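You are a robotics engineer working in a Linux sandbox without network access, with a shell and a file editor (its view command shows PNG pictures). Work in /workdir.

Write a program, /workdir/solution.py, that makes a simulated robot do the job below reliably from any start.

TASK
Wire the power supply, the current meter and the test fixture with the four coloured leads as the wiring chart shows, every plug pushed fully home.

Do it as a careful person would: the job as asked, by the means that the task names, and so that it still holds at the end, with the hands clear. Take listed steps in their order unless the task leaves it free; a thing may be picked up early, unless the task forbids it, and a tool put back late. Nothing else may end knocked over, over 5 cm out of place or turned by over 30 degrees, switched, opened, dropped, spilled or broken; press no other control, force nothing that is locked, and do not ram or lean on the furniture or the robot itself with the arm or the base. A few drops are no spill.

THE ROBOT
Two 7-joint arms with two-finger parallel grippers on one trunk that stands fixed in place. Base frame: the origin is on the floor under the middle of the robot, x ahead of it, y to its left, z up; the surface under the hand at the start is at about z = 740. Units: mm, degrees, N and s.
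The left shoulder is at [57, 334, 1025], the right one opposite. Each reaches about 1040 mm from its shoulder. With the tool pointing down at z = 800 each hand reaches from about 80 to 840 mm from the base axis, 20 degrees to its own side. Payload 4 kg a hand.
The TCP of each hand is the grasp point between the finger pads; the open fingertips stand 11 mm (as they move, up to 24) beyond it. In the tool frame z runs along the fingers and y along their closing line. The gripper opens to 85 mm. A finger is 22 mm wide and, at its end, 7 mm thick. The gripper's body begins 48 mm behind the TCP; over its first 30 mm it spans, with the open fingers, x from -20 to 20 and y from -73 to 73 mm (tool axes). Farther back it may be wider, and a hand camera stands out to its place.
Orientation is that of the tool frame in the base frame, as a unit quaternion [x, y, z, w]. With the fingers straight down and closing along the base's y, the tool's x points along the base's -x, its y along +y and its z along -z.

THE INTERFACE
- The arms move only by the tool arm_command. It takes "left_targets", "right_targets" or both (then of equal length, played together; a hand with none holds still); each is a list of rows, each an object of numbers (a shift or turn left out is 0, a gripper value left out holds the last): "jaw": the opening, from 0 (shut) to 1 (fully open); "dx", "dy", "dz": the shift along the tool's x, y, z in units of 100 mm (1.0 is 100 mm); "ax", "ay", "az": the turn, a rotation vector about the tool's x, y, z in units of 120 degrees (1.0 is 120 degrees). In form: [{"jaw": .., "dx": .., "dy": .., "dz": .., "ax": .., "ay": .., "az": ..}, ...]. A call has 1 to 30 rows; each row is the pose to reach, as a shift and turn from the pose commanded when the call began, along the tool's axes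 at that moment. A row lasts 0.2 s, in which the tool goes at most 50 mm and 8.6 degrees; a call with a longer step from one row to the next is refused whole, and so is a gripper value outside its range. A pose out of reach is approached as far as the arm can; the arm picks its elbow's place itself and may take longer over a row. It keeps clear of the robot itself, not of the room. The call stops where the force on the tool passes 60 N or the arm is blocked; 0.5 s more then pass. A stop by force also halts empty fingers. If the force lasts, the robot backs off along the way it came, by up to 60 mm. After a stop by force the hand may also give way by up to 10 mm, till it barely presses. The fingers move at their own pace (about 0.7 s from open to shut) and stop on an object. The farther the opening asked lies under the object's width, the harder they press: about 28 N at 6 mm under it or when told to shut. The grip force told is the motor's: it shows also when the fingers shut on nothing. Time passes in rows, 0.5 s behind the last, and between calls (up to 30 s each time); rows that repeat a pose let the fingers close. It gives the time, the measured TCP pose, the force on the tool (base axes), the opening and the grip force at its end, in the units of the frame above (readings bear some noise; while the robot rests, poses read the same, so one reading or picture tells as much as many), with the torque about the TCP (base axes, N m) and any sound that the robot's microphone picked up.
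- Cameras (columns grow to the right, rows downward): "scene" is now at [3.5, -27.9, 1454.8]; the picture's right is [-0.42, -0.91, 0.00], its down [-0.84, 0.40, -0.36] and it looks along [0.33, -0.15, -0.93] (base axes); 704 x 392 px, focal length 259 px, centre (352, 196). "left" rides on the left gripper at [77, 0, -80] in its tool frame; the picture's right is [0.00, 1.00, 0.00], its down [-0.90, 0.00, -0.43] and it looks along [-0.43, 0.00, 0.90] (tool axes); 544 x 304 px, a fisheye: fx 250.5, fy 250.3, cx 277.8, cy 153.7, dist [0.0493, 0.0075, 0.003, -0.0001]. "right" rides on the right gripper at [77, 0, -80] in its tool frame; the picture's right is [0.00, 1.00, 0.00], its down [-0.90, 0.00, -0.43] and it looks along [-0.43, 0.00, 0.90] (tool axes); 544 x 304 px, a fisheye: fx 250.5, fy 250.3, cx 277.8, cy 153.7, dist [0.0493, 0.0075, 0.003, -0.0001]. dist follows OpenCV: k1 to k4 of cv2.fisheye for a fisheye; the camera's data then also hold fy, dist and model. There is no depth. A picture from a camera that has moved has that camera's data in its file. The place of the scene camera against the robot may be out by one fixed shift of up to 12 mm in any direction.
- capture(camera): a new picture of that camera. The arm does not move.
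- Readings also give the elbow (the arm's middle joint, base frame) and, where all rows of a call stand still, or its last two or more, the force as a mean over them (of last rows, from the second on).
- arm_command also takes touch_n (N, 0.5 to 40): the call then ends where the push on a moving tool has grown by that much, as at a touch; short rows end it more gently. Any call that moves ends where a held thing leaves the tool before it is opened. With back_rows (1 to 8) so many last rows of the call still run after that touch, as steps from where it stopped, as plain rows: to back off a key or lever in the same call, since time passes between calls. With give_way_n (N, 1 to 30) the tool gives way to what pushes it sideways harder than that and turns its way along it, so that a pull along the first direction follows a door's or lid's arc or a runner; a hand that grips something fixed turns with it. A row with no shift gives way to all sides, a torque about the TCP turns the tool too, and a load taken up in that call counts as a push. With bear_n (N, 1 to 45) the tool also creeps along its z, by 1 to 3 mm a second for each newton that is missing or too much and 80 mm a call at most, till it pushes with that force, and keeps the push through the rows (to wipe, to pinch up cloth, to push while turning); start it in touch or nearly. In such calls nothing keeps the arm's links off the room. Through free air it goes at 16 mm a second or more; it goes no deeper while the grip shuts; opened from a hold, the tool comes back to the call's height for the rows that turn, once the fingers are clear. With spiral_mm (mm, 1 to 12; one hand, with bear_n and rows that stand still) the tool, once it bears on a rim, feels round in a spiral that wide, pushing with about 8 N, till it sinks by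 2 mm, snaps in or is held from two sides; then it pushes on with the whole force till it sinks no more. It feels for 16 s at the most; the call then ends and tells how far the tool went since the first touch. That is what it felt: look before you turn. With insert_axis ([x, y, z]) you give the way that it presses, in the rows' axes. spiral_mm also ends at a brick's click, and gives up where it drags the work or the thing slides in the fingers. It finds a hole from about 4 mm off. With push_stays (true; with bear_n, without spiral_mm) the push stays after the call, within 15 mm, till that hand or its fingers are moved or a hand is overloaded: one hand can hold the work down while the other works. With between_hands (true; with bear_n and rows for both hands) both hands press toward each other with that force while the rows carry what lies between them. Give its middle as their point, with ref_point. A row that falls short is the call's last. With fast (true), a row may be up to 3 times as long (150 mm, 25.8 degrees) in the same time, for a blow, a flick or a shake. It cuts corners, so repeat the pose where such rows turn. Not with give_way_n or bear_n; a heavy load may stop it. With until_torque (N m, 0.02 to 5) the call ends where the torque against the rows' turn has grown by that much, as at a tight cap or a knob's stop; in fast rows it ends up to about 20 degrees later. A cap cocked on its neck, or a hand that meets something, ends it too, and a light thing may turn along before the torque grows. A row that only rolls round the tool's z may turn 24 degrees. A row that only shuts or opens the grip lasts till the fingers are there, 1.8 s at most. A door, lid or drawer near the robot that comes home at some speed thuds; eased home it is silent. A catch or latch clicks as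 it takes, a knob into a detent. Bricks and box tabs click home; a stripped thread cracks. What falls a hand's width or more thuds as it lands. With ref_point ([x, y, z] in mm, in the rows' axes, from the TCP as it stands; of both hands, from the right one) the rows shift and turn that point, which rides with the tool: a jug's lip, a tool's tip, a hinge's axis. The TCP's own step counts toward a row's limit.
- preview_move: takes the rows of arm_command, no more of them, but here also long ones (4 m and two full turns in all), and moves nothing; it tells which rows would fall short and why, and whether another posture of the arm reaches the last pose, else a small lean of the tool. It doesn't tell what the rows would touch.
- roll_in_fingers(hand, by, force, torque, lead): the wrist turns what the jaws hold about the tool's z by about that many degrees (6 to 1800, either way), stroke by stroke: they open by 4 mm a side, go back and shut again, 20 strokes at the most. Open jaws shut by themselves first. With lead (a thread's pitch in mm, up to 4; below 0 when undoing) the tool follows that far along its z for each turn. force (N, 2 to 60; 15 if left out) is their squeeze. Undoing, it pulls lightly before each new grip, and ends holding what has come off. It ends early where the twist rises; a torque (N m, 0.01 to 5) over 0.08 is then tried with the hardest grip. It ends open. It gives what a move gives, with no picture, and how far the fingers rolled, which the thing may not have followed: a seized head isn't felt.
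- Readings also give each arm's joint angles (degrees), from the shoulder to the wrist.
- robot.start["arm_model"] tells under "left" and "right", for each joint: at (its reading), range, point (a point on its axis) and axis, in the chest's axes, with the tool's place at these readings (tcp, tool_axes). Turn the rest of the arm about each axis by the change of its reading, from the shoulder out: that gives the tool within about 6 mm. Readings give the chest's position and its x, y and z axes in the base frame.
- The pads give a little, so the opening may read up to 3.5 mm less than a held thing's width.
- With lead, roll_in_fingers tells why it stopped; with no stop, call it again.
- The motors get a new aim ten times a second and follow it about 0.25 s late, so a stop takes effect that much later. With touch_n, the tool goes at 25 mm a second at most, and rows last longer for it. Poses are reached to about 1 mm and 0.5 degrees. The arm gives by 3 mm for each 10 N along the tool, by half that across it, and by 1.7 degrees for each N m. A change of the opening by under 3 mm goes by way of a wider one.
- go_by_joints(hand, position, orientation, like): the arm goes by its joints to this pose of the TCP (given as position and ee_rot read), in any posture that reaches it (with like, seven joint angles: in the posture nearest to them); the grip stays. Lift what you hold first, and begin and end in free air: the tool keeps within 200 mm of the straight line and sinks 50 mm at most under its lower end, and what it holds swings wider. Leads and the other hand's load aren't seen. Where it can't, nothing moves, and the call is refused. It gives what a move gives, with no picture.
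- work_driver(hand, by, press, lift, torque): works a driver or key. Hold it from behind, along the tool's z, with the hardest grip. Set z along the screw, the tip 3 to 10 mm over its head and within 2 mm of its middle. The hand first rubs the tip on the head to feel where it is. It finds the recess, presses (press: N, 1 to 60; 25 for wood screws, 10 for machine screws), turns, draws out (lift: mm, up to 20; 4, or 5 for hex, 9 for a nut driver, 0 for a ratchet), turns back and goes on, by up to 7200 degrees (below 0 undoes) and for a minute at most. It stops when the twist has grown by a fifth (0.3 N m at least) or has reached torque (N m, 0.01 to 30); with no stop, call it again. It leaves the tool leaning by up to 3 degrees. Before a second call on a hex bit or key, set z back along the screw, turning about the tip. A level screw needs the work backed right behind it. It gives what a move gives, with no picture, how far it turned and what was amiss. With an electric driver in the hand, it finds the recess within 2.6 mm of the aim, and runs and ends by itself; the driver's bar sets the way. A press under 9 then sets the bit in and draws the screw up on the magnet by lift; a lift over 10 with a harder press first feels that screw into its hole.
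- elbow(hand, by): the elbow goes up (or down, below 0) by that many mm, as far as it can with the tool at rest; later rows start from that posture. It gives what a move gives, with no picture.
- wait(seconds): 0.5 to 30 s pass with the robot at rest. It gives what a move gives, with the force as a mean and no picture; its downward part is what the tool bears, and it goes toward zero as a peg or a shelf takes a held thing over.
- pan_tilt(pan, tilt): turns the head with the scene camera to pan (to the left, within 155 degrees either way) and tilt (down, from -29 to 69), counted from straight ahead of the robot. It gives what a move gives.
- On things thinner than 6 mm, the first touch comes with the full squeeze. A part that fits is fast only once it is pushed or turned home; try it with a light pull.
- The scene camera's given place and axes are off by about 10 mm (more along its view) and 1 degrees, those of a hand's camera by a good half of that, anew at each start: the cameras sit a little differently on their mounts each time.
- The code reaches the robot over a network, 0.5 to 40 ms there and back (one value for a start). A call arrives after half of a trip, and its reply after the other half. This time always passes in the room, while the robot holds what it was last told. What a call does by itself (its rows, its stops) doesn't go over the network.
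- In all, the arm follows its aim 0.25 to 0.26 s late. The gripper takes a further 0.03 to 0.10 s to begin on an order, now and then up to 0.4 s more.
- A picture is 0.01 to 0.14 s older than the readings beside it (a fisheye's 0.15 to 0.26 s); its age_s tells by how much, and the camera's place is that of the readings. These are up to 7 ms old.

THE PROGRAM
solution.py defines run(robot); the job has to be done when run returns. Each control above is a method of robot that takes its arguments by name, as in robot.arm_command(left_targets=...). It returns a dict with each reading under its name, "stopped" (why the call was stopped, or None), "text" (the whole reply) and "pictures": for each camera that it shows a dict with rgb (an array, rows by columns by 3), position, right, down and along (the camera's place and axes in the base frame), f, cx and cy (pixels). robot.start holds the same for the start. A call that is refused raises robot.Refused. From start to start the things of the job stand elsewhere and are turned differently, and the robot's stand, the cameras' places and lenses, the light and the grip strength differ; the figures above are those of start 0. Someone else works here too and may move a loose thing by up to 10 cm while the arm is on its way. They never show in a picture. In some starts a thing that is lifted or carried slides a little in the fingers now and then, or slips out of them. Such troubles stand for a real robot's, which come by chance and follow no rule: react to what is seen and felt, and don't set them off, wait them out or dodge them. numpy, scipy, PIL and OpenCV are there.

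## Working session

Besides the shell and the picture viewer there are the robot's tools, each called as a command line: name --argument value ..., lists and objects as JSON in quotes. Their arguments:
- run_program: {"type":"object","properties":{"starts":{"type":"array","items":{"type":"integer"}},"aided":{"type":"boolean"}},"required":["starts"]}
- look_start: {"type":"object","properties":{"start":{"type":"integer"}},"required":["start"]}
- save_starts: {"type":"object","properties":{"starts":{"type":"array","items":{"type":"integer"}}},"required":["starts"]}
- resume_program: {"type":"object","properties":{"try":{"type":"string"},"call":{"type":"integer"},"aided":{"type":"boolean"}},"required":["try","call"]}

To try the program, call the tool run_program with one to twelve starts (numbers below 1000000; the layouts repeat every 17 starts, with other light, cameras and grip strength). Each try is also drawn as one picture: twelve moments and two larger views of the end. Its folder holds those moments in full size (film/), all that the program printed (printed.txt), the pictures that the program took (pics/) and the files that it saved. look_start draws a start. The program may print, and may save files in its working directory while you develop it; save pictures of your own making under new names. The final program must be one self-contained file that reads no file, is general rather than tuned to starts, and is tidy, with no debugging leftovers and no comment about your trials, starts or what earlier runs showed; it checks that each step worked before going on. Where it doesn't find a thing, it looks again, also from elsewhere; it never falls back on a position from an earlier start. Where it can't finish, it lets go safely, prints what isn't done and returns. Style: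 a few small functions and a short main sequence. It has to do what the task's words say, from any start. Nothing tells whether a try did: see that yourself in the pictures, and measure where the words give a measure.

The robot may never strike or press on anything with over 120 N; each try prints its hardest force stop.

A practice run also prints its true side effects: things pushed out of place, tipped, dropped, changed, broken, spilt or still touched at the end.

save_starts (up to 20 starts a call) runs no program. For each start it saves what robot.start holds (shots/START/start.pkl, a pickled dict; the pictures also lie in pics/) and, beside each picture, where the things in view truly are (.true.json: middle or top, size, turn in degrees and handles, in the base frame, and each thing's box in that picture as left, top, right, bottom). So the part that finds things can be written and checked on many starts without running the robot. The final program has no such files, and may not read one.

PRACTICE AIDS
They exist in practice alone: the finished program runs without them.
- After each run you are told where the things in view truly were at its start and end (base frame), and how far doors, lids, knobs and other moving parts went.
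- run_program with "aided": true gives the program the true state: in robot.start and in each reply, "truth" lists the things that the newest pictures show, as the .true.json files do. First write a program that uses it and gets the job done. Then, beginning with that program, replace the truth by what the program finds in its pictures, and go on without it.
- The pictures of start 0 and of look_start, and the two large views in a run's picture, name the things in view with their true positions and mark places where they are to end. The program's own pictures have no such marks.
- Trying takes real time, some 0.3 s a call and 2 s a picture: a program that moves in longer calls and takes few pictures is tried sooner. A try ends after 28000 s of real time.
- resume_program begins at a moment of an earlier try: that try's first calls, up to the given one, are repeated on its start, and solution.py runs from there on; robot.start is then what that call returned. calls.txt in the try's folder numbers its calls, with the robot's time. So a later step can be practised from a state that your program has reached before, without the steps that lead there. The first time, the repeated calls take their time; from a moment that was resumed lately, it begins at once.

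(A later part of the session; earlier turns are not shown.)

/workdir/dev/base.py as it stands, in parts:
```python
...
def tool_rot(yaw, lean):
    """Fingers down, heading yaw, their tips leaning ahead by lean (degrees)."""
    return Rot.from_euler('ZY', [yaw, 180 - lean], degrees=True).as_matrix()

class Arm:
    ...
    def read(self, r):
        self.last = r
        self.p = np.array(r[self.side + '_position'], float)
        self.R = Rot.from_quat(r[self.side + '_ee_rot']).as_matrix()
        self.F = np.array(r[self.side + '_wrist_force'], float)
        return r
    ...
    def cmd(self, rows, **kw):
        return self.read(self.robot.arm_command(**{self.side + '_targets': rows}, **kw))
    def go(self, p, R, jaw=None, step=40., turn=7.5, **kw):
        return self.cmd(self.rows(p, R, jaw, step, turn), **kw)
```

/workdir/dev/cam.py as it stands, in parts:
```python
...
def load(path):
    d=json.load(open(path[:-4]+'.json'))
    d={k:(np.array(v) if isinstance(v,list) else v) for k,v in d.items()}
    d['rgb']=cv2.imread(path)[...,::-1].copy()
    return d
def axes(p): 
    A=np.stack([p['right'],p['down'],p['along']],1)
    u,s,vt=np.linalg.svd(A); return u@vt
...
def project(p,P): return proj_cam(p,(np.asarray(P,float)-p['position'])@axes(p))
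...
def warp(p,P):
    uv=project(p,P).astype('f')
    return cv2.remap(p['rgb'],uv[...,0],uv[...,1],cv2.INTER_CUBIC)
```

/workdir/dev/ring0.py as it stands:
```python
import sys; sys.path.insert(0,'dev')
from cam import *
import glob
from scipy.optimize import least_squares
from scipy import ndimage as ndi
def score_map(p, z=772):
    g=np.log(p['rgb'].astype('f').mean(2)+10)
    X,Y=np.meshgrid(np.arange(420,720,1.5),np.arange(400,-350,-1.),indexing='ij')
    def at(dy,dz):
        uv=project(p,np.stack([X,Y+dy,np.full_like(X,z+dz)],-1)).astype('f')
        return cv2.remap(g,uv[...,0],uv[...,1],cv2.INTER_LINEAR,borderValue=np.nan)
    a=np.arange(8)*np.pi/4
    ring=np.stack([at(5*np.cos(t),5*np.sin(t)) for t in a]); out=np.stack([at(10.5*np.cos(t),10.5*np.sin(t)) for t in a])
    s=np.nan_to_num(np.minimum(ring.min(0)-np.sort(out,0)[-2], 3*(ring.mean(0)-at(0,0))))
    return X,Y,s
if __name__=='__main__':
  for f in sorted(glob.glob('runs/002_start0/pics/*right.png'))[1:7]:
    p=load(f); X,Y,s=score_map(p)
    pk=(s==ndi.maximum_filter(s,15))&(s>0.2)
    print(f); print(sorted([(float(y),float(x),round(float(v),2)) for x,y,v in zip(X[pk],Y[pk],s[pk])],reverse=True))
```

run_program --starts '[1,3,4,8]' --aided true

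```text
start 1: the program ran to its end; ended at 32 s after 36 calls; force stops 0; side effects: none; picture: runs/003_start1/film.png
truly, at the start (base frame, mm): blue lead middle [419.0, 115.0, 744.0]; blue plug middle [522.0, 191.0, 746.0], turned -74.0 degrees; blue plug middle [550.0, 114.0, 746.0], turned -75.0 degrees; red lead middle [400.0, 116.0, 743.0]; red plug middle [526.0, 154.0, 746.0], turned -86.0 degrees; red plug middle [520.0, 73.0, 746.0], turned -94.0 degrees; black lead middle [308.0, 99.0, 740.0]; black plug middle [443.0, 114.0, 746.0], turned -96.0 degrees; black plug middle [415.0, 45.0, 746.0], turned -96.0 degrees; yellow lead middle [416.0, -58.0, 742.0]; yellow plug middle [542.0, -85.0, 746.0], turned -120.0 degrees; yellow plug middle [504.0, -153.0, 746.0], turned -120.0 degrees; thumb nut middle [444.0, 360.0, 764.0], turned -90.0 degrees; thumb nut middle [398.0, 360.0, 764.0], turned -90.0 degrees; flash module middle [504.0, 390.0, 767.0], turned -90.0 degrees; processor middle [406.0, 414.0, 761.0], turned -90.0 degrees
truly, at the end (base frame, mm): blue lead middle [419.0, 115.0, 744.0]; blue plug middle [522.0, 191.0, 746.0], turned -74.0 degrees; blue plug middle [550.0, 114.0, 746.0], turned -75.0 degrees; red lead middle [400.0, 116.0, 743.0]; red plug middle [526.0, 154.0, 746.0], turned -86.0 degrees; red plug middle [520.0, 73.0, 746.0], turned -94.0 degrees; black lead middle [308.0, 99.0, 740.0]; black plug middle [443.0, 114.0, 746.0], turned -96.0 degrees; black plug middle [415.0, 45.0, 746.0], turned -96.0 degrees; yellow lead middle [416.0, -58.0, 742.0]; yellow plug middle [542.0, -85.0, 746.0], turned -120.0 degrees; yellow plug middle [504.0, -153.0, 746.0], turned -120.0 degrees; remote middle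 [600.0, -237.0, 748.0], turned -4.0 degrees; brown mailer left inner wall middle [464.0, -332.0, 741.0], turned to 0.0 degrees (shut 90.0, open 0.0); cartridge middle [590.0, -330.0, 748.0], turned -86.0 degrees; processor middle [406.0, 414.0, 761.0], turned -90.0 degrees
truly, parts that move: brown mailer left inner wall turns from 90 (shut) to 0 (open) degrees: 0 at the start, 0 to 0 on the way, 0 at the end
[400, 20, 930] 0 30 [399.8, 18.5, 931.2] [52.8, 23.5, -11.9, 109.5, 48.2, 43.5, 82.0] None
[np.float64(507.75), np.float64(176.625), 860] 0 35 [507.4, 177.0, 858.9] [57.5, 50.2, -8.6, 76.1, 53.0, 49.4, 83.5] None
[np.float64(527.75), np.float64(196.625), 830] -30 30 [528.9, 196.8, 829.2] [58.7, 67.9, -7.9, 38.6, 38.5, 77.8, 78.7] None
[np.float64(537.75), np.float64(76.625), 810] 0 40 [534.7, 76.2, 810.2] [59.8, 47.9, 6.7, 97.4, 70.0, 29.1, 62.0] None
[np.float64(527.75), np.float64(-53.375), 830] 30 30 [528.9, -52.8, 827.5] [28.4, 34.7, -3.5, 116.5, 115.1, 2.9, 64.8] None
[np.float64(537.75), np.float64(-53.375), 860] 0 30 [538.2, -54.0, 861.4] [79.9, 47.8, 63.8, 110.1, 118.3, -28.3, 15.8] None
[np.float64(587.75), np.float64(-3.375), 900] 20 10 [588.1, -2.1, 901.0] [60.7, 51.8, 58.4, 74.0, 133.6, -67.0, 17.4] None
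[np.float64(587.75), np.float64(156.625), 900] -20 10 [589.3, 156.8, 900.1] [57.1, 70.0, 66.2, 25.1, 127.6, -92.9, -53.0] None
[np.float64(467.75), np.float64(56.625), 960] 0 0 [465.3, 57.3, 956.5] [73.3, 49.9, 66.2, 69.7, 135.8, -86.3, -14.1] None
[np.float64(467.75), np.float64(176.625), 900] 0 -10 [469.6, 175.1, 900.0] [59.7, 66.1, 55.7, 32.7, 125.2, -101.8, -33.9] None
[np.float64(467.75), np.float64(-63.375), 900] 0 -10 [465.4, -64.2, 901.9] [62.8, 49.9, 64.0, 83.1, 135.4, -85.1, 4.4] None

start 3: the program ran to its end; ended at 33 s after 36 calls; force stops 0; side effects: none; picture: runs/003_start3/film.png
truly, at the start (base frame, mm): blue lead middle [329.0, 331.0, 742.0]; blue plug middle [458.0, 334.0, 746.0], turned -106.0 degrees; blue plug middle [436.0, 259.0, 746.0], turned -106.0 degrees; red lead middle [272.0, 138.0, 742.0]; red plug middle [382.0, 206.0, 746.0], turned -76.0 degrees; red plug middle [401.0, 130.0, 746.0], turned -76.0 degrees; black lead middle [307.0, 21.0, 742.0]; black plug middle [419.0, 86.0, 746.0], turned -77.0 degrees; black plug middle [436.0, 9.0, 746.0], turned -77.0 degrees; yellow lead middle [342.0, -95.0, 742.0]; yellow plug middle [463.0, -52.0, 746.0], turned -88.0 degrees; yellow plug middle [466.0, -130.0, 746.0], turned -88.0 degrees; flash module middle [404.0, 440.0, 767.0], turned -90.0 degrees; thumb nut middle [344.0, 410.0, 764.0], turned -90.0 degrees; large heat sink middle [505.0, 435.0, 755.0], turned -90.0 degrees; clock cell middle [358.0, 466.0, 758.0], turned -90.0 degrees
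truly, at the end (base frame, mm): blue lead middle [329.0, 331.0, 742.0]; blue plug middle [458.0, 334.0, 746.0], turned -106.0 degrees; blue plug middle [436.0, 259.0, 746.0], turned -106.0 degrees; red lead middle [272.0, 138.0, 742.0]; red plug middle [382.0, 206.0, 746.0], turned -76.0 degrees; red plug middle [401.0, 130.0, 746.0], turned -76.0 degrees; black lead middle [307.0, 21.0, 742.0]; black plug middle [419.0, 86.0, 746.0], turned -77.0 degrees; black plug middle [436.0, 9.0, 746.0], turned -77.0 degrees; yellow lead middle [342.0, -95.0, 742.0]; yellow plug middle [463.0, -52.0, 746.0], turned -88.0 degrees; yellow plug middle [466.0, -130.0, 746.0], turned -88.0 degrees; remote middle [500.0, -187.0, 748.0], turned -4.0 degrees; brown mailer left inner wall middle [364.0, -282.0, 741.0], turned to 0.0 degrees (shut 90.0, open 0.0); cartridge middle [490.0, -280.0, 748.0], turned -86.0 degrees; flash module middle [404.0, 440.0, 767.0], turned -90.0 degrees
truly, parts that move: brown mailer left inner wall turns from 90 (shut) to 0 (open) degrees: 0 at the start, 0 to 0 on the way, 0 at the end
[400, 20, 930] 0 30 [400.1, 19.2, 932.2] [76.3, 23.3, 19.3, 110.1, 31.8, 36.1, 96.3] None
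[np.float64(437.625), np.float64(225.25), 860] 0 35 [436.6, 227.2, 857.8] [78.2, 52.1, 16.0, 72.3, 27.6, 47.1, 93.3] None
[np.float64(457.625), np.float64(245.25), 830] -30 30 [457.8, 244.2, 829.6] [71.6, 70.3, 15.9, 32.7, 14.8, 81.2, 81.3] None
[np.float64(467.625), np.float64(125.25), 810] 0 40 [468.7, 124.3, 811.6] [83.2, 51.5, 29.2, 96.1, 37.4, 24.0, 79.9] None
[np.float64(457.625), np.float64(-4.75), 830] 30 30 [457.0, -4.9, 828.7] [63.7, 34.5, 28.6, 122.9, 65.5, -10.1, 98.7] None
[np.float64(467.625), np.float64(-4.75), 860] 0 30 [467.6, -4.7, 859.4] [58.2, 32.3, 8.7, 111.5, 49.2, 24.8, 85.4] None
[np.float64(517.625), np.float64(45.25), 900] 20 10 [518.8, 47.5, 899.6] [23.5, 43.9, -33.5, 77.4, 32.3, 58.7, 136.7] None
[np.float64(517.625), np.float64(205.25), 900] -20 10 [519.0, 203.2, 900.6] [48.8, 63.7, -20.5, 29.6, 28.0, 86.5, 100.7] None
[np.float64(397.625), np.float64(105.25), 960] 0 0 [398.0, 105.5, 959.5] [35.4, 40.6, -32.6, 69.8, 21.2, 75.3, 113.2] None
[np.float64(397.625), np.float64(225.25), 900] 0 -10 [395.9, 225.8, 900.6] [47.3, 63.1, -31.7, 33.9, 19.2, 91.5, 115.3] None
[np.float64(397.625), np.float64(-14.75), 900] 0 -10 [399.6, -15.3, 898.1] [16.6, 40.2, -37.3, 86.9, 16.8, 67.2, 124.5] None

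start 4: the program ran to its end; ended at 36 s after 36 calls; force stops 0; side effects: none; picture: runs/003_start4/film.png
truly, at the start (base frame, mm): blue lead middle [336.0, 140.0, 742.0]; blue plug middle [465.0, 134.0, 746.0], turned -110.0 degrees; blue plug middle [438.0, 61.0, 746.0], turned -110.0 degrees; red lead middle [385.0, -2.0, 742.0]; red plug middle [501.0, 62.0, 746.0], turned -84.0 degrees; red plug middle [509.0, -15.0, 746.0], turned -84.0 degrees; black lead middle [323.0, -207.0, 742.0]; black plug middle [413.0, -116.0, 746.0], turned -65.0 degrees; black plug middle [451.0, -184.0, 746.0], turned -63.0 degrees; yellow lead middle [316.0, -253.0, 744.0]; yellow plug middle [445.0, -255.0, 746.0], turned -100.0 degrees; yellow plug middle [425.0, -311.0, 746.0], turned -102.0 degrees; thumb nut middle [394.0, 210.0, 764.0], turned -90.0 degrees; flash module middle [454.0, 240.0, 767.0], turned -90.0 degrees; thumb nut middle [348.0, 210.0, 764.0], turned -90.0 degrees; remote middle [550.0, -387.0, 748.0], turned -4.0 degrees
truly, at the end (base frame, mm): blue lead middle [336.0, 140.0, 742.0]; blue plug middle [465.0, 134.0, 746.0], turned -110.0 degrees; blue plug middle [438.0, 61.0, 746.0], turned -110.0 degrees; red lead middle [385.0, -2.0, 742.0]; red plug middle [501.0, 62.0, 746.0], turned -84.0 degrees; red plug middle [509.0, -15.0, 746.0], turned -84.0 degrees; black lead middle [323.0, -207.0, 742.0]; black plug middle [413.0, -116.0, 746.0], turned -65.0 degrees; black plug middle [451.0, -184.0, 746.0], turned -63.0 degrees; yellow lead middle [316.0, -253.0, 744.0]; yellow plug middle [445.0, -255.0, 746.0], turned -100.0 degrees; yellow plug middle [425.0, -311.0, 746.0], turned -102.0 degrees; remote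 middle [550.0, -387.0, 748.0], turned -4.0 degrees; brown mailer left inner wall middle [414.0, -482.0, 741.0], turned to 0.0 degrees (shut 90.0, open 0.0); cartridge middle [540.0, -480.0, 748.0], turned -86.0 degrees; card holder middle [400.0, 590.0, 749.0], turned -90.0 degrees
truly, parts that move: brown mailer left inner wall turns from 90 (shut) to 0 (open) degrees: 0 at the start, 0 to 0 on the way, 0 at the end
[400, 20, 930] 0 30 [399.8, 19.9, 930.0] [27.3, 32.5, -50.3, 108.5, 66.1, 60.0, 68.1] None
[np.float64(460.875), np.float64(42.0), 860] 0 35 [461.1, 41.5, 860.6] [32.1, 43.8, -41.4, 106.4, 82.7, 57.6, 57.3] None
[np.float64(480.875), np.float64(62.0), 830] -30 30 [480.6, 62.0, 830.3] [38.6, 54.8, -37.6, 81.8, 65.1, 72.3, 52.3] None
[np.float64(490.875), np.float64(-58.0), 810] 0 40 [491.2, -57.6, 808.7] [28.9, 44.3, -28.6, 123.1, 108.5, 49.3, 33.4] None
[np.float64(480.875), np.float64(-188.0), 830] 30 30 [481.1, -188.2, 829.8] [-10.5, 32.0, -30.7, 133.4, 147.9, 13.2, 51.3] None
[np.float64(490.875), np.float64(-188.0), 860] 0 30 [490.8, -188.2, 859.9] [30.9, 23.8, 5.2, 129.6, 91.5, 10.8, 64.3] None
[np.float64(540.875), np.float64(-138.0), 900] 20 10 [541.5, -138.1, 900.7] [-6.0, 37.6, -44.4, 95.0, 35.6, 50.9, 148.6] None
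[np.float64(540.875), np.float64(22.0), 900] -20 10 [541.6, 21.1, 899.5] [26.2, 45.6, -28.5, 72.0, 32.7, 65.5, 100.2] None
[np.float64(420.875), np.float64(-78.0), 960] 0 0 [419.7, -76.9, 959.8] [6.2, 29.1, -43.5, 93.6, 21.5, 66.2, 124.9] None
[np.float64(420.875), np.float64(42.0), 900] 0 -10 [422.2, 41.6, 900.9] [21.0, 47.4, -40.9, 74.2, 21.4, 74.1, 119.5] None
[np.float64(420.875), np.float64(-198.0), 900] 0 -10 [420.5, -196.0, 900.6] [-12.0, 34.6, -45.3, 100.6, 21.0, 64.5, 139.6] None

start 8: the program ran to its end; ended at 36 s after 36 calls; force stops 0; side effects: none; picture: runs/003_start8/film.png
truly, at the start (base frame, mm): blue lead middle [343.0, 136.0, 744.0]; blue plug middle [466.0, 172.0, 746.0], turned -89.0 degrees; blue plug middle [466.0, 94.0, 746.0], turned -92.0 degrees; red lead middle [340.0, 63.0, 742.0]; red plug middle [465.0, 30.0, 746.0], turned -122.0 degrees; red plug middle [423.0, -36.0, 746.0], turned -122.0 degrees; black lead middle [383.0, -87.0, 743.0]; black plug middle [508.0, -56.0, 746.0], turned -94.0 degrees; black plug middle [503.0, -134.0, 746.0], turned -94.0 degrees; yellow lead middle [390.0, -119.0, 742.0]; yellow plug middle [524.0, -89.0, 746.0], turned -89.0 degrees; yellow plug middle [501.0, -166.0, 746.0], turned -95.0 degrees; thumb nut middle [394.0, 260.0, 764.0], turned -90.0 degrees; thumb nut middle [348.0, 260.0, 764.0], turned -90.0 degrees; flash module middle [454.0, 290.0, 767.0], turned -90.0 degrees; remote middle [550.0, -337.0, 748.0], turned -4.0 degrees
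truly, at the end (base frame, mm): blue lead middle [343.0, 136.0, 744.0]; blue plug middle [466.0, 172.0, 746.0], turned -89.0 degrees; blue plug middle [466.0, 94.0, 746.0], turned -92.0 degrees; red lead middle [340.0, 63.0, 742.0]; red plug middle [465.0, 30.0, 746.0], turned -122.0 degrees; red plug middle [423.0, -36.0, 746.0], turned -122.0 degrees; black lead middle [383.0, -87.0, 743.0]; black plug middle [508.0, -56.0, 746.0], turned -94.0 degrees; black plug middle [503.0, -134.0, 746.0], turned -94.0 degrees; yellow lead middle [390.0, -119.0, 742.0]; yellow plug middle [524.0, -89.0, 746.0], turned -89.0 degrees; yellow plug middle [501.0, -166.0, 746.0], turned -95.0 degrees; remote middle [550.0, -337.0, 748.0], turned -4.0 degrees; brown mailer left inner wall middle [414.0, -432.0, 741.0], turned to 0.0 degrees (shut 90.0, open 0.0); cartridge middle [540.0, -430.0, 748.0], turned -86.0 degrees; wiring chart middle [787.0, -67.0, 873.0], turned -92.0 degrees
truly, parts that move: brown mailer left inner wall turns from 90 (shut) to 0 (open) degrees: 0 at the start, 0 to 0 on the way, 0 at the end
[400, 20, 930] 0 30 [400.5, 20.9, 929.3] [30.5, 30.8, -44.8, 108.3, 63.5, 57.1, 69.9] None
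[np.float64(487.0), np.float64(96.875), 860] 0 35 [486.3, 95.4, 860.8] [37.8, 47.1, -36.1, 94.8, 78.1, 57.1, 65.1] None
[np.float64(507.0), np.float64(116.875), 830] -30 30 [507.7, 117.5, 829.4] [44.4, 60.0, -33.0, 65.6, 61.0, 75.4, 61.2] None
[np.float64(517.0), np.float64(-3.125), 810] 0 40 [517.6, -3.5, 809.3] [34.6, 46.5, -25.0, 112.0, 99.7, 47.1, 42.6] None
[np.float64(507.0), np.float64(-133.125), 830] 30 30 [505.6, -132.2, 830.3] [2.8, 33.1, -24.5, 126.1, 130.0, 10.7, 61.5] None
[np.float64(517.0), np.float64(-133.125), 860] 0 30 [517.1, -133.6, 861.1] [30.9, 27.9, -2.6, 120.5, 71.6, 17.9, 80.3] None
[np.float64(567.0), np.float64(-83.125), 900] 20 10 [567.5, -83.7, 900.1] [0.5, 43.7, -46.5, 85.2, 40.1, 57.2, 143.3] None
[np.float64(567.0), np.float64(76.875), 900] -20 10 [565.8, 76.1, 899.6] [30.1, 53.5, -31.7, 56.5, 35.8, 73.7, 100.6] None
[np.float64(447.0), np.float64(-23.125), 960] 0 0 [446.4, -22.2, 960.6] [12.3, 36.6, -45.2, 82.6, 26.5, 71.9, 119.7] None
[np.float64(447.0), np.float64(96.875), 900] 0 -10 [445.9, 96.5, 901.5] [27.1, 54.9, -42.6, 58.7, 25.4, 82.4, 118.4] None
[np.float64(447.0), np.float64(-143.125), 900] 0 -10 [449.8, -142.5, 900.5] [-5.2, 40.6, -47.1, 91.4, 24.4, 69.1, 133.2] None
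```

```bash
ls /workdir/runs
```

```text
002_start0
003_start1
003_start3
003_start4
003_start8
```

```bash
cd /workdir; cat > dev/ba.py <<'EOF'
import sys; sys.path.insert(0,'dev')
from cam import *
from ring0 import score_map
from scipy.optimize import least_squares
from scipy import ndimage as ndi
np.set_printoptions(precision=2,suppress=True,linewidth=200)
OFF=np.array([196,162,128,94,34,0,-34,-94,-128,-162,-196.])
def corrected(p,c):
    A=axes(p); B=A@Rot.from_rotvec(c[3:6]*0.01).as_matrix()
    q=dict(p,position=p['position']+A@c[:3],right=B[:,0],down=B[:,1],along=B[:,2])
    if len(c)>6: q.update(f=p['f']*(1+c[6]*.01),fy=p['fy']*(1+c[6]*.01),cx=p['cx']+c[7],cy=p['cy']+c[8])
    return q
g=np.arange(-11,11.01,.25); rr=np.hypot(*np.meshgrid(g,g))
T=ndi.gaussian_filter(((rr>2.8)&(rr<7.4)).astype('f'),3)
def ring(p,P,reach):
    n=int(reach*4)+44; gg=np.arange(-n,n+1)*.25
    Z,Y=np.meshgrid(gg,gg,indexing='ij')
    im=warp(p,P+np.stack([0*Y,Y,Z],-1)).astype('f').mean(2)
    m=cv2.matchTemplate(im,T,cv2.TM_CCOEFF_NORMED)
    i,j=np.unravel_index(m.argmax(),m.shape)
    if not(0<i<len(m)-1 and 0<j<len(m)-1): return 0,None
    di=.5*(m[i-1,j]-m[i+1,j])/(m[i-1,j]-2*m[i,j]+m[i+1,j]); dj=.5*(m[i,j-1]-m[i,j+1])/(m[i,j-1]-2*m[i,j]+m[i,j+1])
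    return m[i,j],project(p,P+np.array([0,(j+dj+44-n)*.25,(i+di+44-n)*.25]))
for s in (1,3,4,8):
    log=pickle.load(open(f'runs/003_start{s}/log.pkl','rb'))
    pics=[c['pictures']['right'] for r,c in log]; mov=[c.get('moving',False) for r,c in log]
    X,Y,sc=score_map(pics[0]); sc=ndi.maximum_filter(np.maximum(sc,0),(5,7))
    tot=sum(np.roll(sc,int(o),1) for o in OFF); i,j=np.unravel_index(tot.argmax(),tot.shape)
    S=np.array([[X[i,j],Y[i,j]+o,772] for o in OFF]); c=np.zeros(6)
    for reach in (9,4):
        obs=[]
        for k,p in enumerate(pics):
            for n in range(11):
                q,uv=ring(corrected(p,c),S[n],reach)
                if q>.88 and 8<uv[0]<536 and 8<uv[1]<296: obs.append((k,n,uv,q))
        def res(x,ob):
            c=x[33:]; S=x[:33].reshape(-1,3); cp=[corrected(p,c) for p in pics]
            pr=[project(p,S) for p in cp]
            return np.concatenate([pr[k][n]-uv for k,n,uv,q in ob])
        ob=[o for o in obs if not mov[o[0]]]
        r=least_squares(res,np.r_[S.ravel(),c],args=(ob,),loss='soft_l1',f_scale=.3)
        S=r.x[:33].reshape(-1,3); c=r.x[33:]
    e=res(r.x,obs).reshape(-1,2)
    print(s,'cam',c,'rms',np.sqrt((r.fun**2).mean()),len(ob)); print(S.T); print(np.diff(S[:,1]))
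    for k in range(len(pics)):
        m=np.array([o[0]==k for o in obs])
        if m.any(): print(' ',k,mov[k],m.sum(),e[m].mean(0),e[m].std(0),np.round(np.mean([o[3] for o in obs if o[0]==k]),2))
    r2=least_squares(res,np.r_[r.x,0,0,0],args=(ob,),loss='soft_l1',f_scale=.3)
    print(' with intr',r2.x[33:],np.sqrt((r2.fun**2).mean()),r2.x[:33].reshape(-1,3).mean(0))
    pickle.dump((S,c),open(f'tmp/cal{s}.pkl','wb'))
EOF
time python3 dev/ba.py
```

```text
1 cam [-1.13 -2.74  2.39 -0.04  0.74 -0.03] rms 0.158173539656251 91
[[ 605.05  605.04  605.15  605.31  605.48  605.58  605.69  605.84  605.92  605.99  606.11]
 [ 261.    226.99  193.04  159.05   97.08   63.11   29.09  -32.88  -66.84 -100.82 -134.82]
 [ 775.14  775.14  775.1   775.03  774.96  774.93  774.86  774.84  774.84  774.79  774.8 ]]
[-34.01 -33.95 -33.99 -61.97 -33.97 -34.02 -61.97 -33.96 -33.98 -34.  ]
  0 False 11 [-0.06  0.03] [0.05 0.05] 0.92
  1 True 9 [-1.95 -1.26] [0.31 0.26] 0.97
  2 False 11 [-0.   -0.15] [0.06 0.07] 0.96
  3 True 6 [-0.41 -0.71] [0.08 0.31] 0.98
  4 False 6 [-0.26 -0.31] [0.11 0.02] 0.98
  5 False 11 [-0.06  0.14] [0.03 0.12] 0.98
  6 False 6 [-0.15  0.  ] [0.07 0.06] 0.98
  7 False 10 [-0.12  0.1 ] [0.14 0.03] 0.96
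  8 False 7 [ 0.12 -0.04] [0.15 0.02] 0.94
  9 False 7 [0.09 0.09] [0.04 0.09] 0.93
  10 False 7 [ 0.2  -0.04] [0.03 0.09] 0.91
  11 False 8 [0.11 0.12] [0.04 0.05] 0.93
  12 False 7 [ 0.31 -0.11] [0.12 0.12] 0.93
 with intr [-1.48 -2.76  2.18 -0.08 -0.42  0.06  0.08 -3.28  0.09] 0.1268992833392971 [605.56  63.05 774.92]
3 cam [-2.16  3.02 -5.14 -0.97 -0.11 -0.67] rms 0.12116725155927116 102
[[504.52 504.55 504.55 504.6  504.63 504.71 504.71 504.72 504.74 504.73 504.77]
 [311.88 277.96 244.01 210.04 148.09 114.08  80.1   18.11 -15.88 -49.86 -83.84]
 [774.58 774.55 774.52 774.49 774.44 774.33 774.39 774.39 774.38 774.36 774.32]]
[-33.92 -33.95 -33.97 -61.95 -34.01 -33.99 -61.99 -33.99 -33.98 -33.98]
  0 False 11 [ 0.12 -0.04] [0.04 0.03] 0.97
  1 True 11 [-0.31 -0.21] [0.25 0.16] 0.98
  2 False 11 [0.02 0.14] [0.14 0.07] 0.98
  3 True 8 [0.07 1.99] [0.28 0.63] 0.96
  4 False 8 [ 0.03 -0.19] [0.04 0.06] 0.97
  5 False 11 [-0.13  0.06] [0.04 0.12] 0.99
  6 False 9 [ 0.07 -0.1 ] [0.07 0.05] 0.97
  7 False 9 [0.08 0.05] [0.14 0.03] 0.99
  8 False 7 [-0.21 -0.04] [0.04 0.01] 0.94
  9 False 7 [-0.03 -0.03] [0.06 0.02] 0.94
  10 False 11 [0.12 0.16] [0.04 0.05] 0.94
  11 False 9 [-0.05 -0.07] [0.06 0.07] 0.96
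  12 False 9 [-0.07 -0.02] [0.04 0.07] 0.96
 with intr [-2.28  3.03 -5.06 -0.86 -0.45 -0.66 -0.03 -0.95 -0.27] 0.11607791475389333 [504.65 114.04 774.45]
4 cam [ 3.02  4.33 -0.73 -1.13  1.63 -1.62] rms 0.12371073033613392 102
[[ 554.34  554.28  554.3   554.31  554.27  554.23  554.34  554.21  554.26  554.2   554.2 ]
 [ 110.96   76.91   42.87    8.85  -53.22  -87.23 -121.16 -183.2  -217.16 -251.12 -285.1 ]
 [ 774.43  774.45  774.42  774.45  774.43  774.47  774.37  774.49  774.49  774.49  774.5 ]]
[-34.05 -34.05 -34.02 -62.07 -34.01 -33.92 -62.04 -33.96 -33.96 -33.98]
  0 False 11 [0.18 0.05] [0.05 0.06] 0.98
  1 True 11 [0.41 0.11] [0.2  0.04] 0.98
  2 False 11 [-0.01 -0.04] [0.13 0.06] 0.98
  3 True 5 [1.1  0.04] [0.25 0.37] 0.99
  4 False 8 [-0.18 -0.12] [0.12 0.01] 0.96
  5 False 10 [ 0.02 -0.01] [0.08 0.06] 0.99
  6 False 9 [-0.11  0.08] [0.02 0.04] 0.98
  7 False 11 [0.02 0.1 ] [0.09 0.01] 0.99
  8 False 11 [-0.08 -0.18] [0.06 0.03] 0.95
  9 False 9 [-0.01  0.02] [0.05 0.03] 0.95
  10 False 7 [0.13 0.04] [0.04 0.05] 0.96
  11 False 8 [0.05 0.19] [0.03 0.08] 0.97
  12 False 7 [-0.02 -0.12] [0.19 0.08] 0.97
 with intr [ 2.73  4.23 -0.94 -1.09  0.89 -1.57  0.09 -2.08 -0.19] 0.10547662703487695 [554.28 -87.21 774.41]
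8 cam [ 5.35 -4.65  3.66 -0.97  0.18  0.43] rms 0.15444154674967814 108
[[ 555.24  555.13  555.13  555.15  555.16  555.17  555.16  555.15  555.17  555.18  555.24]
 [ 160.86  126.76   92.72   58.69   -3.3   -37.3   -71.27 -133.17 -167.16 -201.08 -235.05]
 [ 774.76  774.82  774.86  774.88  774.9   774.91  774.95  775.06  775.08  775.11  775.11]]
[-34.09 -34.04 -34.03 -61.99 -34.   -33.96 -61.91 -33.99 -33.92 -33.97]
  0 False 11 [0.21 0.15] [0.09 0.07] 0.98
  1 True 8 [-1.84  0.04] [0.13 0.1 ] 0.99
  2 False 10 [-0.16 -0.19] [0.07 0.04] 0.99
  3 True 7 [0.27 0.44] [0.37 0.39] 0.98
  4 False 9 [ 0.08 -0.14] [0.1 0.1] 0.96
  5 False 11 [0.14 0.17] [0.11 0.05] 0.99
  6 False 10 [-0.03  0.04] [0.03 0.1 ] 0.97
  7 False 10 [-0.16  0.01] [0.13 0.05] 0.99
  8 False 10 [-0.11 -0.05] [0.03 0.06] 0.95
  9 False 8 [-0.2 -0. ] [0.03 0.04] 0.95
  10 False 11 [ 0.25 -0.09] [0.03 0.02] 0.96
  11 False 9 [0.   0.09] [0.11 0.06] 0.96
  12 False 9 [-0.06  0.01] [0.18 0.04] 0.97
 with intr [ 5.13 -4.76  3.54 -0.83 -0.48  0.48  0.07 -1.87 -0.41] 0.13904849977685288 [555.16 -37.25 774.9 ]
real	0m15.670s
user	0m16.319s
sys	0m0.825s
```

```bash
cd /workdir; grep -o '"name": "flash module", "centre": [^]]*' shots/{14,15}/pics/000_scene.true.json; cat dev/base.py > solution.py; cat >> solution.py <<'EOF'

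np.set_printoptions(precision=1, suppress=True, linewidth=200)
def show(A, tag):
    r = A.last
    e = Rot.from_matrix(A.R).as_euler('ZYX', degrees=True)
    z = A.R[:, 2]; y = A.R[:, 1]
    print(tag, A.p, 'yaw %.2f lean %.2f roll %.2f' % (np.degrees(np.arctan2(-y[0], y[1])), np.degrees(np.arcsin(-A.R[2, 0])), np.degrees(np.arcsin(y[2]))), 'F', A.F, 'T', r[A.side + '_wrist_torque'], 'w', r[A.side + '_opening'], r[A.side + '_grasp_force'], r['stopped'], r.get('sound'))
def fine(A, p, R, **kw):
    A.go(p, R, **kw); A.go(p, R)
def snap(A, name='red'):
    A.read(A.robot.wait(seconds=0.5))
    c = A.robot.capture(camera=A.side)
    print([(t['centre'], t['yaw'], t['tilt']) for t in c['truth'] if t['name'] == name + ' plug'])
    return c
def run(robot):
    A, B = Arm(robot, 'left'), Arm(robot, 'right')
    B.go([380, -450, 1080], tool_rot(0, 0))
    fl = [t for t in robot.start['truth'] if t['name'] == 'flash module'][0]['centre']
    C = np.array([fl[0] + 101, fl[1] - 326, 774.8])
    t = [t for t in robot.start['truth'] if t['name'] == 'red plug'][0]
    c = np.array(t['centre']); yaw = t['yaw'] + 90
    d = np.array([np.cos(np.radians(yaw)), np.sin(np.radians(yaw)), 0])
    fine(A, c + [-60, -40, 50], tool_rot(0, 0), jaw=12); show(A, 'above')
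    A.go(A.p - [0, 0, 40], A.R, step=2, touch_n=3); show(A, 'touch0')
    print(A.last['text'][:300])
    fine(A, c + [-60, -40, 50], tool_rot(0, 15), jaw=12); show(A, 'above')
    A.go(A.p - [0, 0, 40], A.R, step=2, touch_n=3); show(A, 'touch15')
    A.go(A.p + [0, 0, 40], A.R)
    R = tool_rot(yaw, 15)
    G = c - 9 * d
    p = G - R[:, 2] * 24; p[2] = 740 + 24 * np.cos(np.radians(15)) + 11 * np.sin(np.radians(15)) + 1
    fine(A, p + [0, 0, 25], R, jaw=26); show(A, 'pre'); snap(A)
    fine(A, p, R); show(A, 'down'); snap(A)
    A.cmd([{'jaw': 0}]); show(A, 'shut'); snap(A)
    tip = A.R.T @ (c + 23.5 * d - A.p); print('tip', tip)
    A.go(A.p + [0, 0, 40], A.R); show(A, 'lift'); snap(A)
    R = tool_rot(0, 15); S = C + [0, 164, 0]
    fine(A, S - [20, 0, 0] - R @ tip, R); show(A, 'front'); snap(A)
    fine(A, S - [3, 0, 0] - R @ tip, R); show(A, 'near'); snap(A)
    for k in range(12):
        v = A.R.T @ [2., 0, 0] / 100
        A.cmd([dict(dx=v[0], dy=v[1], dz=v[2])] * 3); show(A, 'in %.1f' % ((A.p + A.R @ tip - S)[0]))
        if A.F[0] < -25: break
    snap(A)
    A.cmd([{'jaw': 24 / 85}]); show(A, 'open'); snap(A)
    A.go(A.p + [-20, 0, 60], A.R); show(A, 'up'); snap(A)
EOF
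```

```text
shots/14/pics/000_scene.true.json:"name": "flash module", "centre": [404.0, 340.0, 767.0
shots/15/pics/000_scene.true.json:"name": "flash module", "centre": [404.0, 340.0, 767.0
```

run_program --starts '[15]' --aided true

```text
start 15: the program ran to its end; ended at 48 s after 50 calls; force stops 0; side effects: none; picture: runs/004_start15/film.png
truly, at the start (base frame, mm): blue lead middle [289.0, 174.0, 742.0]; blue plug middle [409.0, 223.0, 746.0], turned -85.0 degrees; blue plug middle [415.0, 145.0, 746.0], turned -85.0 degrees; red lead middle [308.0, 43.0, 742.0]; red plug middle [426.0, 96.0, 746.0], turned -83.0 degrees; red plug middle [435.0, 18.0, 746.0], turned -83.0 degrees; black lead middle [281.0, -50.0, 742.0]; black plug middle [406.0, -17.0, 746.0], turned -93.0 degrees; black plug middle [402.0, -95.0, 746.0], turned -93.0 degrees; yellow lead middle [249.0, -168.0, 742.0]; yellow plug middle [374.0, -138.0, 746.0], turned -94.0 degrees; yellow plug middle [368.0, -216.0, 746.0], turned -94.0 degrees; flash module middle [404.0, 340.0, 767.0], turned -90.0 degrees; large heat sink middle [505.0, 335.0, 755.0], turned -90.0 degrees; thumb nut middle [344.0, 310.0, 764.0], turned -90.0 degrees; clock cell middle [358.0, 366.0, 758.0], turned -90.0 degrees
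truly, at the end (base frame, mm): blue lead middle [289.0, 174.0, 742.0]; blue plug middle [409.0, 223.0, 746.0], turned -85.0 degrees; blue plug middle [415.0, 145.0, 746.0], turned -85.0 degrees; red lead middle [355.0, 126.0, 752.0]; red plug middle [497.0, 177.0, 776.0], turned -90.0 degrees; red plug middle [438.0, 12.0, 746.0], turned -116.0 degrees; black lead middle [281.0, -50.0, 742.0]; black plug middle [406.0, -17.0, 746.0], turned -93.0 degrees; black plug middle [402.0, -95.0, 746.0], turned -93.0 degrees; yellow lead middle [249.0, -168.0, 742.0]; yellow plug middle [374.0, -138.0, 746.0], turned -94.0 degrees; yellow plug middle [368.0, -216.0, 746.0], turned -94.0 degrees; large heat sink middle [505.0, 335.0, 755.0], turned -90.0 degrees; flash module middle [404.0, 340.0, 767.0], turned -90.0 degrees; thumb nut middle [344.0, 310.0, 764.0], turned -90.0 degrees; parts holder middle [350.0, 340.0, 751.0], turned -90.0 degrees
0.5  30.8]
lift [410.7  93.  807.8] yaw 7.46 lean 15.00 roll 0.41 F [-0.3 -0.4  0.3] T [-0.01, 0.03, 0.0] w 12.3 33.6 None None
[([427.0, 95.0, 786.0], -82.0, 90), ([435.0, 18.0, 746.0], -83.0, 90)]
front [445.9 178.2 797.4] yaw -0.34 lean 15.06 roll 0.05 F [-0.2 -0.9 -0.6] T [-0.04, -0.01, 0.01] w 12.3 34.0 None None
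[([462.0, 178.0, 776.0], -90.0, 90), ([438.0, 13.0, 746.0], -109.0, 90)]
near [463.2 178.  796.6] yaw 0.34 lean 15.06 roll -0.05 F [ 0.6 -0.2  0.2] T [0.0, -0.03, 0.01] w 12.3 33.8 None None
[([479.0, 178.0, 775.0], -90.0, 90), ([438.0, 12.0, 746.0], -113.0, 90)]
in -1.1 [464.9 177.9 796.6] yaw 0.34 lean 15.06 roll -0.05 F [ 0.   0.  -0.4] T [-0.01, -0.03, -0.04] w 12.3 33.6 None None
in 1.0 [467.  177.8 797.6] yaw 0.34 lean 15.06 roll -0.05 F [-0.1 -0.4 -0.6] T [-0.01, 0.01, -0.01] w 12.3 33.6 None None
in 3.2 [469.2 177.3 797.2] yaw 0.08 lean 14.93 roll -0.24 F [-2.3 -1.8 -0.8] T [-0.02, 0.04, -0.07] w 12.3 34.2 None None
in 4.2 [470.3 177.2 797.3] yaw 0.21 lean 14.82 roll -0.14 F [-2.5 -1.8 -0.1] T [-0.05, 0.07, -0.03] w 12.3 33.8 None None
in 7.0 [473.  177.3 797.1] yaw 0.21 lean 15.06 roll -0.14 F [-2.5 -1.4  2.3] T [0.0, -0.03, -0.07] w 12.3 33.4 None None
in 8.5 [474.5 177.2 797.1] yaw 0.21 lean 14.93 roll -0.14 F [-2.6 -0.5  1.5] T [-0.04, 0.04, -0.04] w 12.3 33.8 None None
in 9.4 [475.5 177.4 797.5] yaw 0.10 lean 14.70 roll -0.13 F [-4.8 -0.7 -0.4] T [-0.02, 0.01, -0.06] w 12.3 34.0 None None
in 10.7 [476.8 177.2 797.3] yaw 0.11 lean 14.82 roll -0.01 F [-7.  -1.2  2.5] T [-0.03, 0.02, -0.02] w 12.3 33.6 None None
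in 11.2 [477.3 177.2 797.3] yaw 0.11 lean 14.70 roll -0.01 F [-8.2 -1.5  2.8] T [0.04, 0.02, 0.0] w 12.3 33.6 None None
in 14.3 [480.4 177.2 797.4] yaw 0.23 lean 14.59 roll -0.03 F [-6.1 -0.5  1.3] T [-0.02, 0.1, -0.01] w 12.3 34.0 None None
in 15.4 [481.5 177.3 797.3] yaw 0.11 lean 14.70 roll -0.01 F [-7.  -0.7  3.2] T [-0.01, 0.07, 0.0] w 12.3 34.2 None None
in 15.4 [481.6 177.3 797.4] yaw 0.11 lean 14.48 roll -0.01 F [-12.2   0.9   4. ] T [0.0, 0.1, 0.02] w 12.3 33.9 None None
[([497.0, 177.0, 776.0], -90.0, 90), ([438.0, 12.0, 746.0], -116.0, 90)]
open [481.6 177.4 797.4] yaw 0.11 lean 14.48 roll -0.01 F [-0.7 -0.1  0.1] T [-0.01, 0.01, 0.01] w 24.2 0.0 None None
[([497.0, 177.0, 776.0], -90.0, 90), ([438.0, 12.0, 746.0], -116.0, 90)]
up [467.4 177.3 855. ] yaw 0.10 lean 15.17 roll -0.13 F [ 0.1  0.1 -0.3] T [-0.01, -0.03, 0.0] w 24.2 0.0 None None
[([497.0, 177.0, 776.0], -90.0, 90), ([438.0, 12.0, 746.0], -116.0, 90)]
```

```bash
cd /workdir; head -22 runs/004_start15/printed.txt | cut -c1-220; cat > dev/sheet.py <<'EOF'
import cv2,glob,sys,numpy as np,os
# usage: sheet.py run first last cols scale [crop]
run=sys.argv[1]; a,b,cols,sc=int(sys.argv[2]),int(sys.argv[3]),int(sys.argv[4]),float(sys.argv[5])
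crop=len(sys.argv)>6
fs=[f for f in sorted(glob.glob(f'runs/{run}/pics/*.png')) if 'scene' not in f and a<=int(os.path.basename(f).split('_')[0])<=b]
ims=[]
for f in fs:
    im=cv2.rotate(cv2.imread(f),cv2.ROTATE_180)
    if crop: im=im[20:220,166:366]
    im=cv2.resize(im,None,fx=sc,fy=sc,interpolation=cv2.INTER_CUBIC if sc>1 else cv2.INTER_AREA)
    cv2.putText(im,os.path.basename(f)[:-4],(4,16),0,.55,(0,255,0),2); ims.append(im)
while len(ims)%cols: ims.append(np.zeros_like(ims[0]))
cv2.imwrite('tmp/a.png',np.vstack([np.hstack(ims[i:i+cols]) for i in range(0,len(ims),cols)]))
print(len(fs))
EOF
python3 dev/sheet.py 004_start15 1 99 3 2.2 c
```

```text
above [365.   56.1 795.9] yaw -0.23 lean 0.23 roll -0.11 F [0.1 0.9 0.4] T [0.01, 0.0, 0.04] w 11.6 0.1 None None
touch0 [365.6  57.3 767.8] yaw 0.34 lean 0.34 roll -0.12 F [-0.1  0.   0.7] T [-0.01, 0.01, 0.0] w 11.6 0.0 None None
time: 10.6
left_position: [365.6, 57.3, 767.8]
left_ee_rot: [-0.003, 1.0, -0.001, 0.003]
left_wrist_force: [-0.1, 0.0, 0.7]
left_wrist_torque: [-0.01, 0.01, 0.0]
left_opening: 11.6
left_grasp_force: 0.0
left_joint angles: [175.4, -79.6, 92.4, 115.4, 81.9, 83.4, 69.6]
left_elbow: [469.8, 348.2, 1106.
above [365.9  58.3 769.5] yaw 0.80 lean 1.26 roll -0.24 F [-0.2  0.3 -0.3] T [0.0, 0.06, 0.03] w 11.6 0.0 None None
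touch15 [366.3  58.3 764.5] yaw 0.80 lean 1.26 roll -0.12 F [-0.6  0.9 -0.4] T [0.01, 0.02, -0.01] w 11.6 0.1 stopped in row 5 (left hand): the force on the tool changed by as much as was asked; the commanded pose now li
pre [411.3  94.7 791.7] yaw 6.92 lean 14.96 roll -0.10 F [ 0.2  0.  -0.5] T [-0.01, -0.04, 0.0] w 25.6 0.2 None None
[([426.0, 96.0, 746.0], -83.0, 90), ([435.0, 18.0, 746.0], -83.0, 90)]
down [410.5  94.2 767.3] yaw 7.46 lean 15.00 roll 0.41 F [0.6 0.5 0.1] T [0.0, 0.03, 0.0] w 25.6 0.0 None None
[([426.0, 96.0, 746.0], -83.0, 90), ([435.0, 18.0, 746.0], -83.0, 90)]
shut [410.5  94.1 767.4] yaw 7.46 lean 15.00 roll 0.41 F [-1.   0.6  0. ] T [0.0, -0.01, -0.03] w 12.3 33.7 None None
[([426.0, 97.0, 746.0], -82.0, 90), ([435.0, 18.0, 746.0], -83.0, 90)]
tip [-32.1  -0.5  30.8]
lift [410.7  93.  807.8] yaw 7.46 lean 15.00 roll 0.41 F [-0.3 -0.4  0.3] T [-0.01, 0.03, 0.0] w 12.3 33.6 None None
[([427.0, 95.0, 786.0], -82.0, 90), ([435.0, 18.0, 746.0], -83.0, 90)]
9
```

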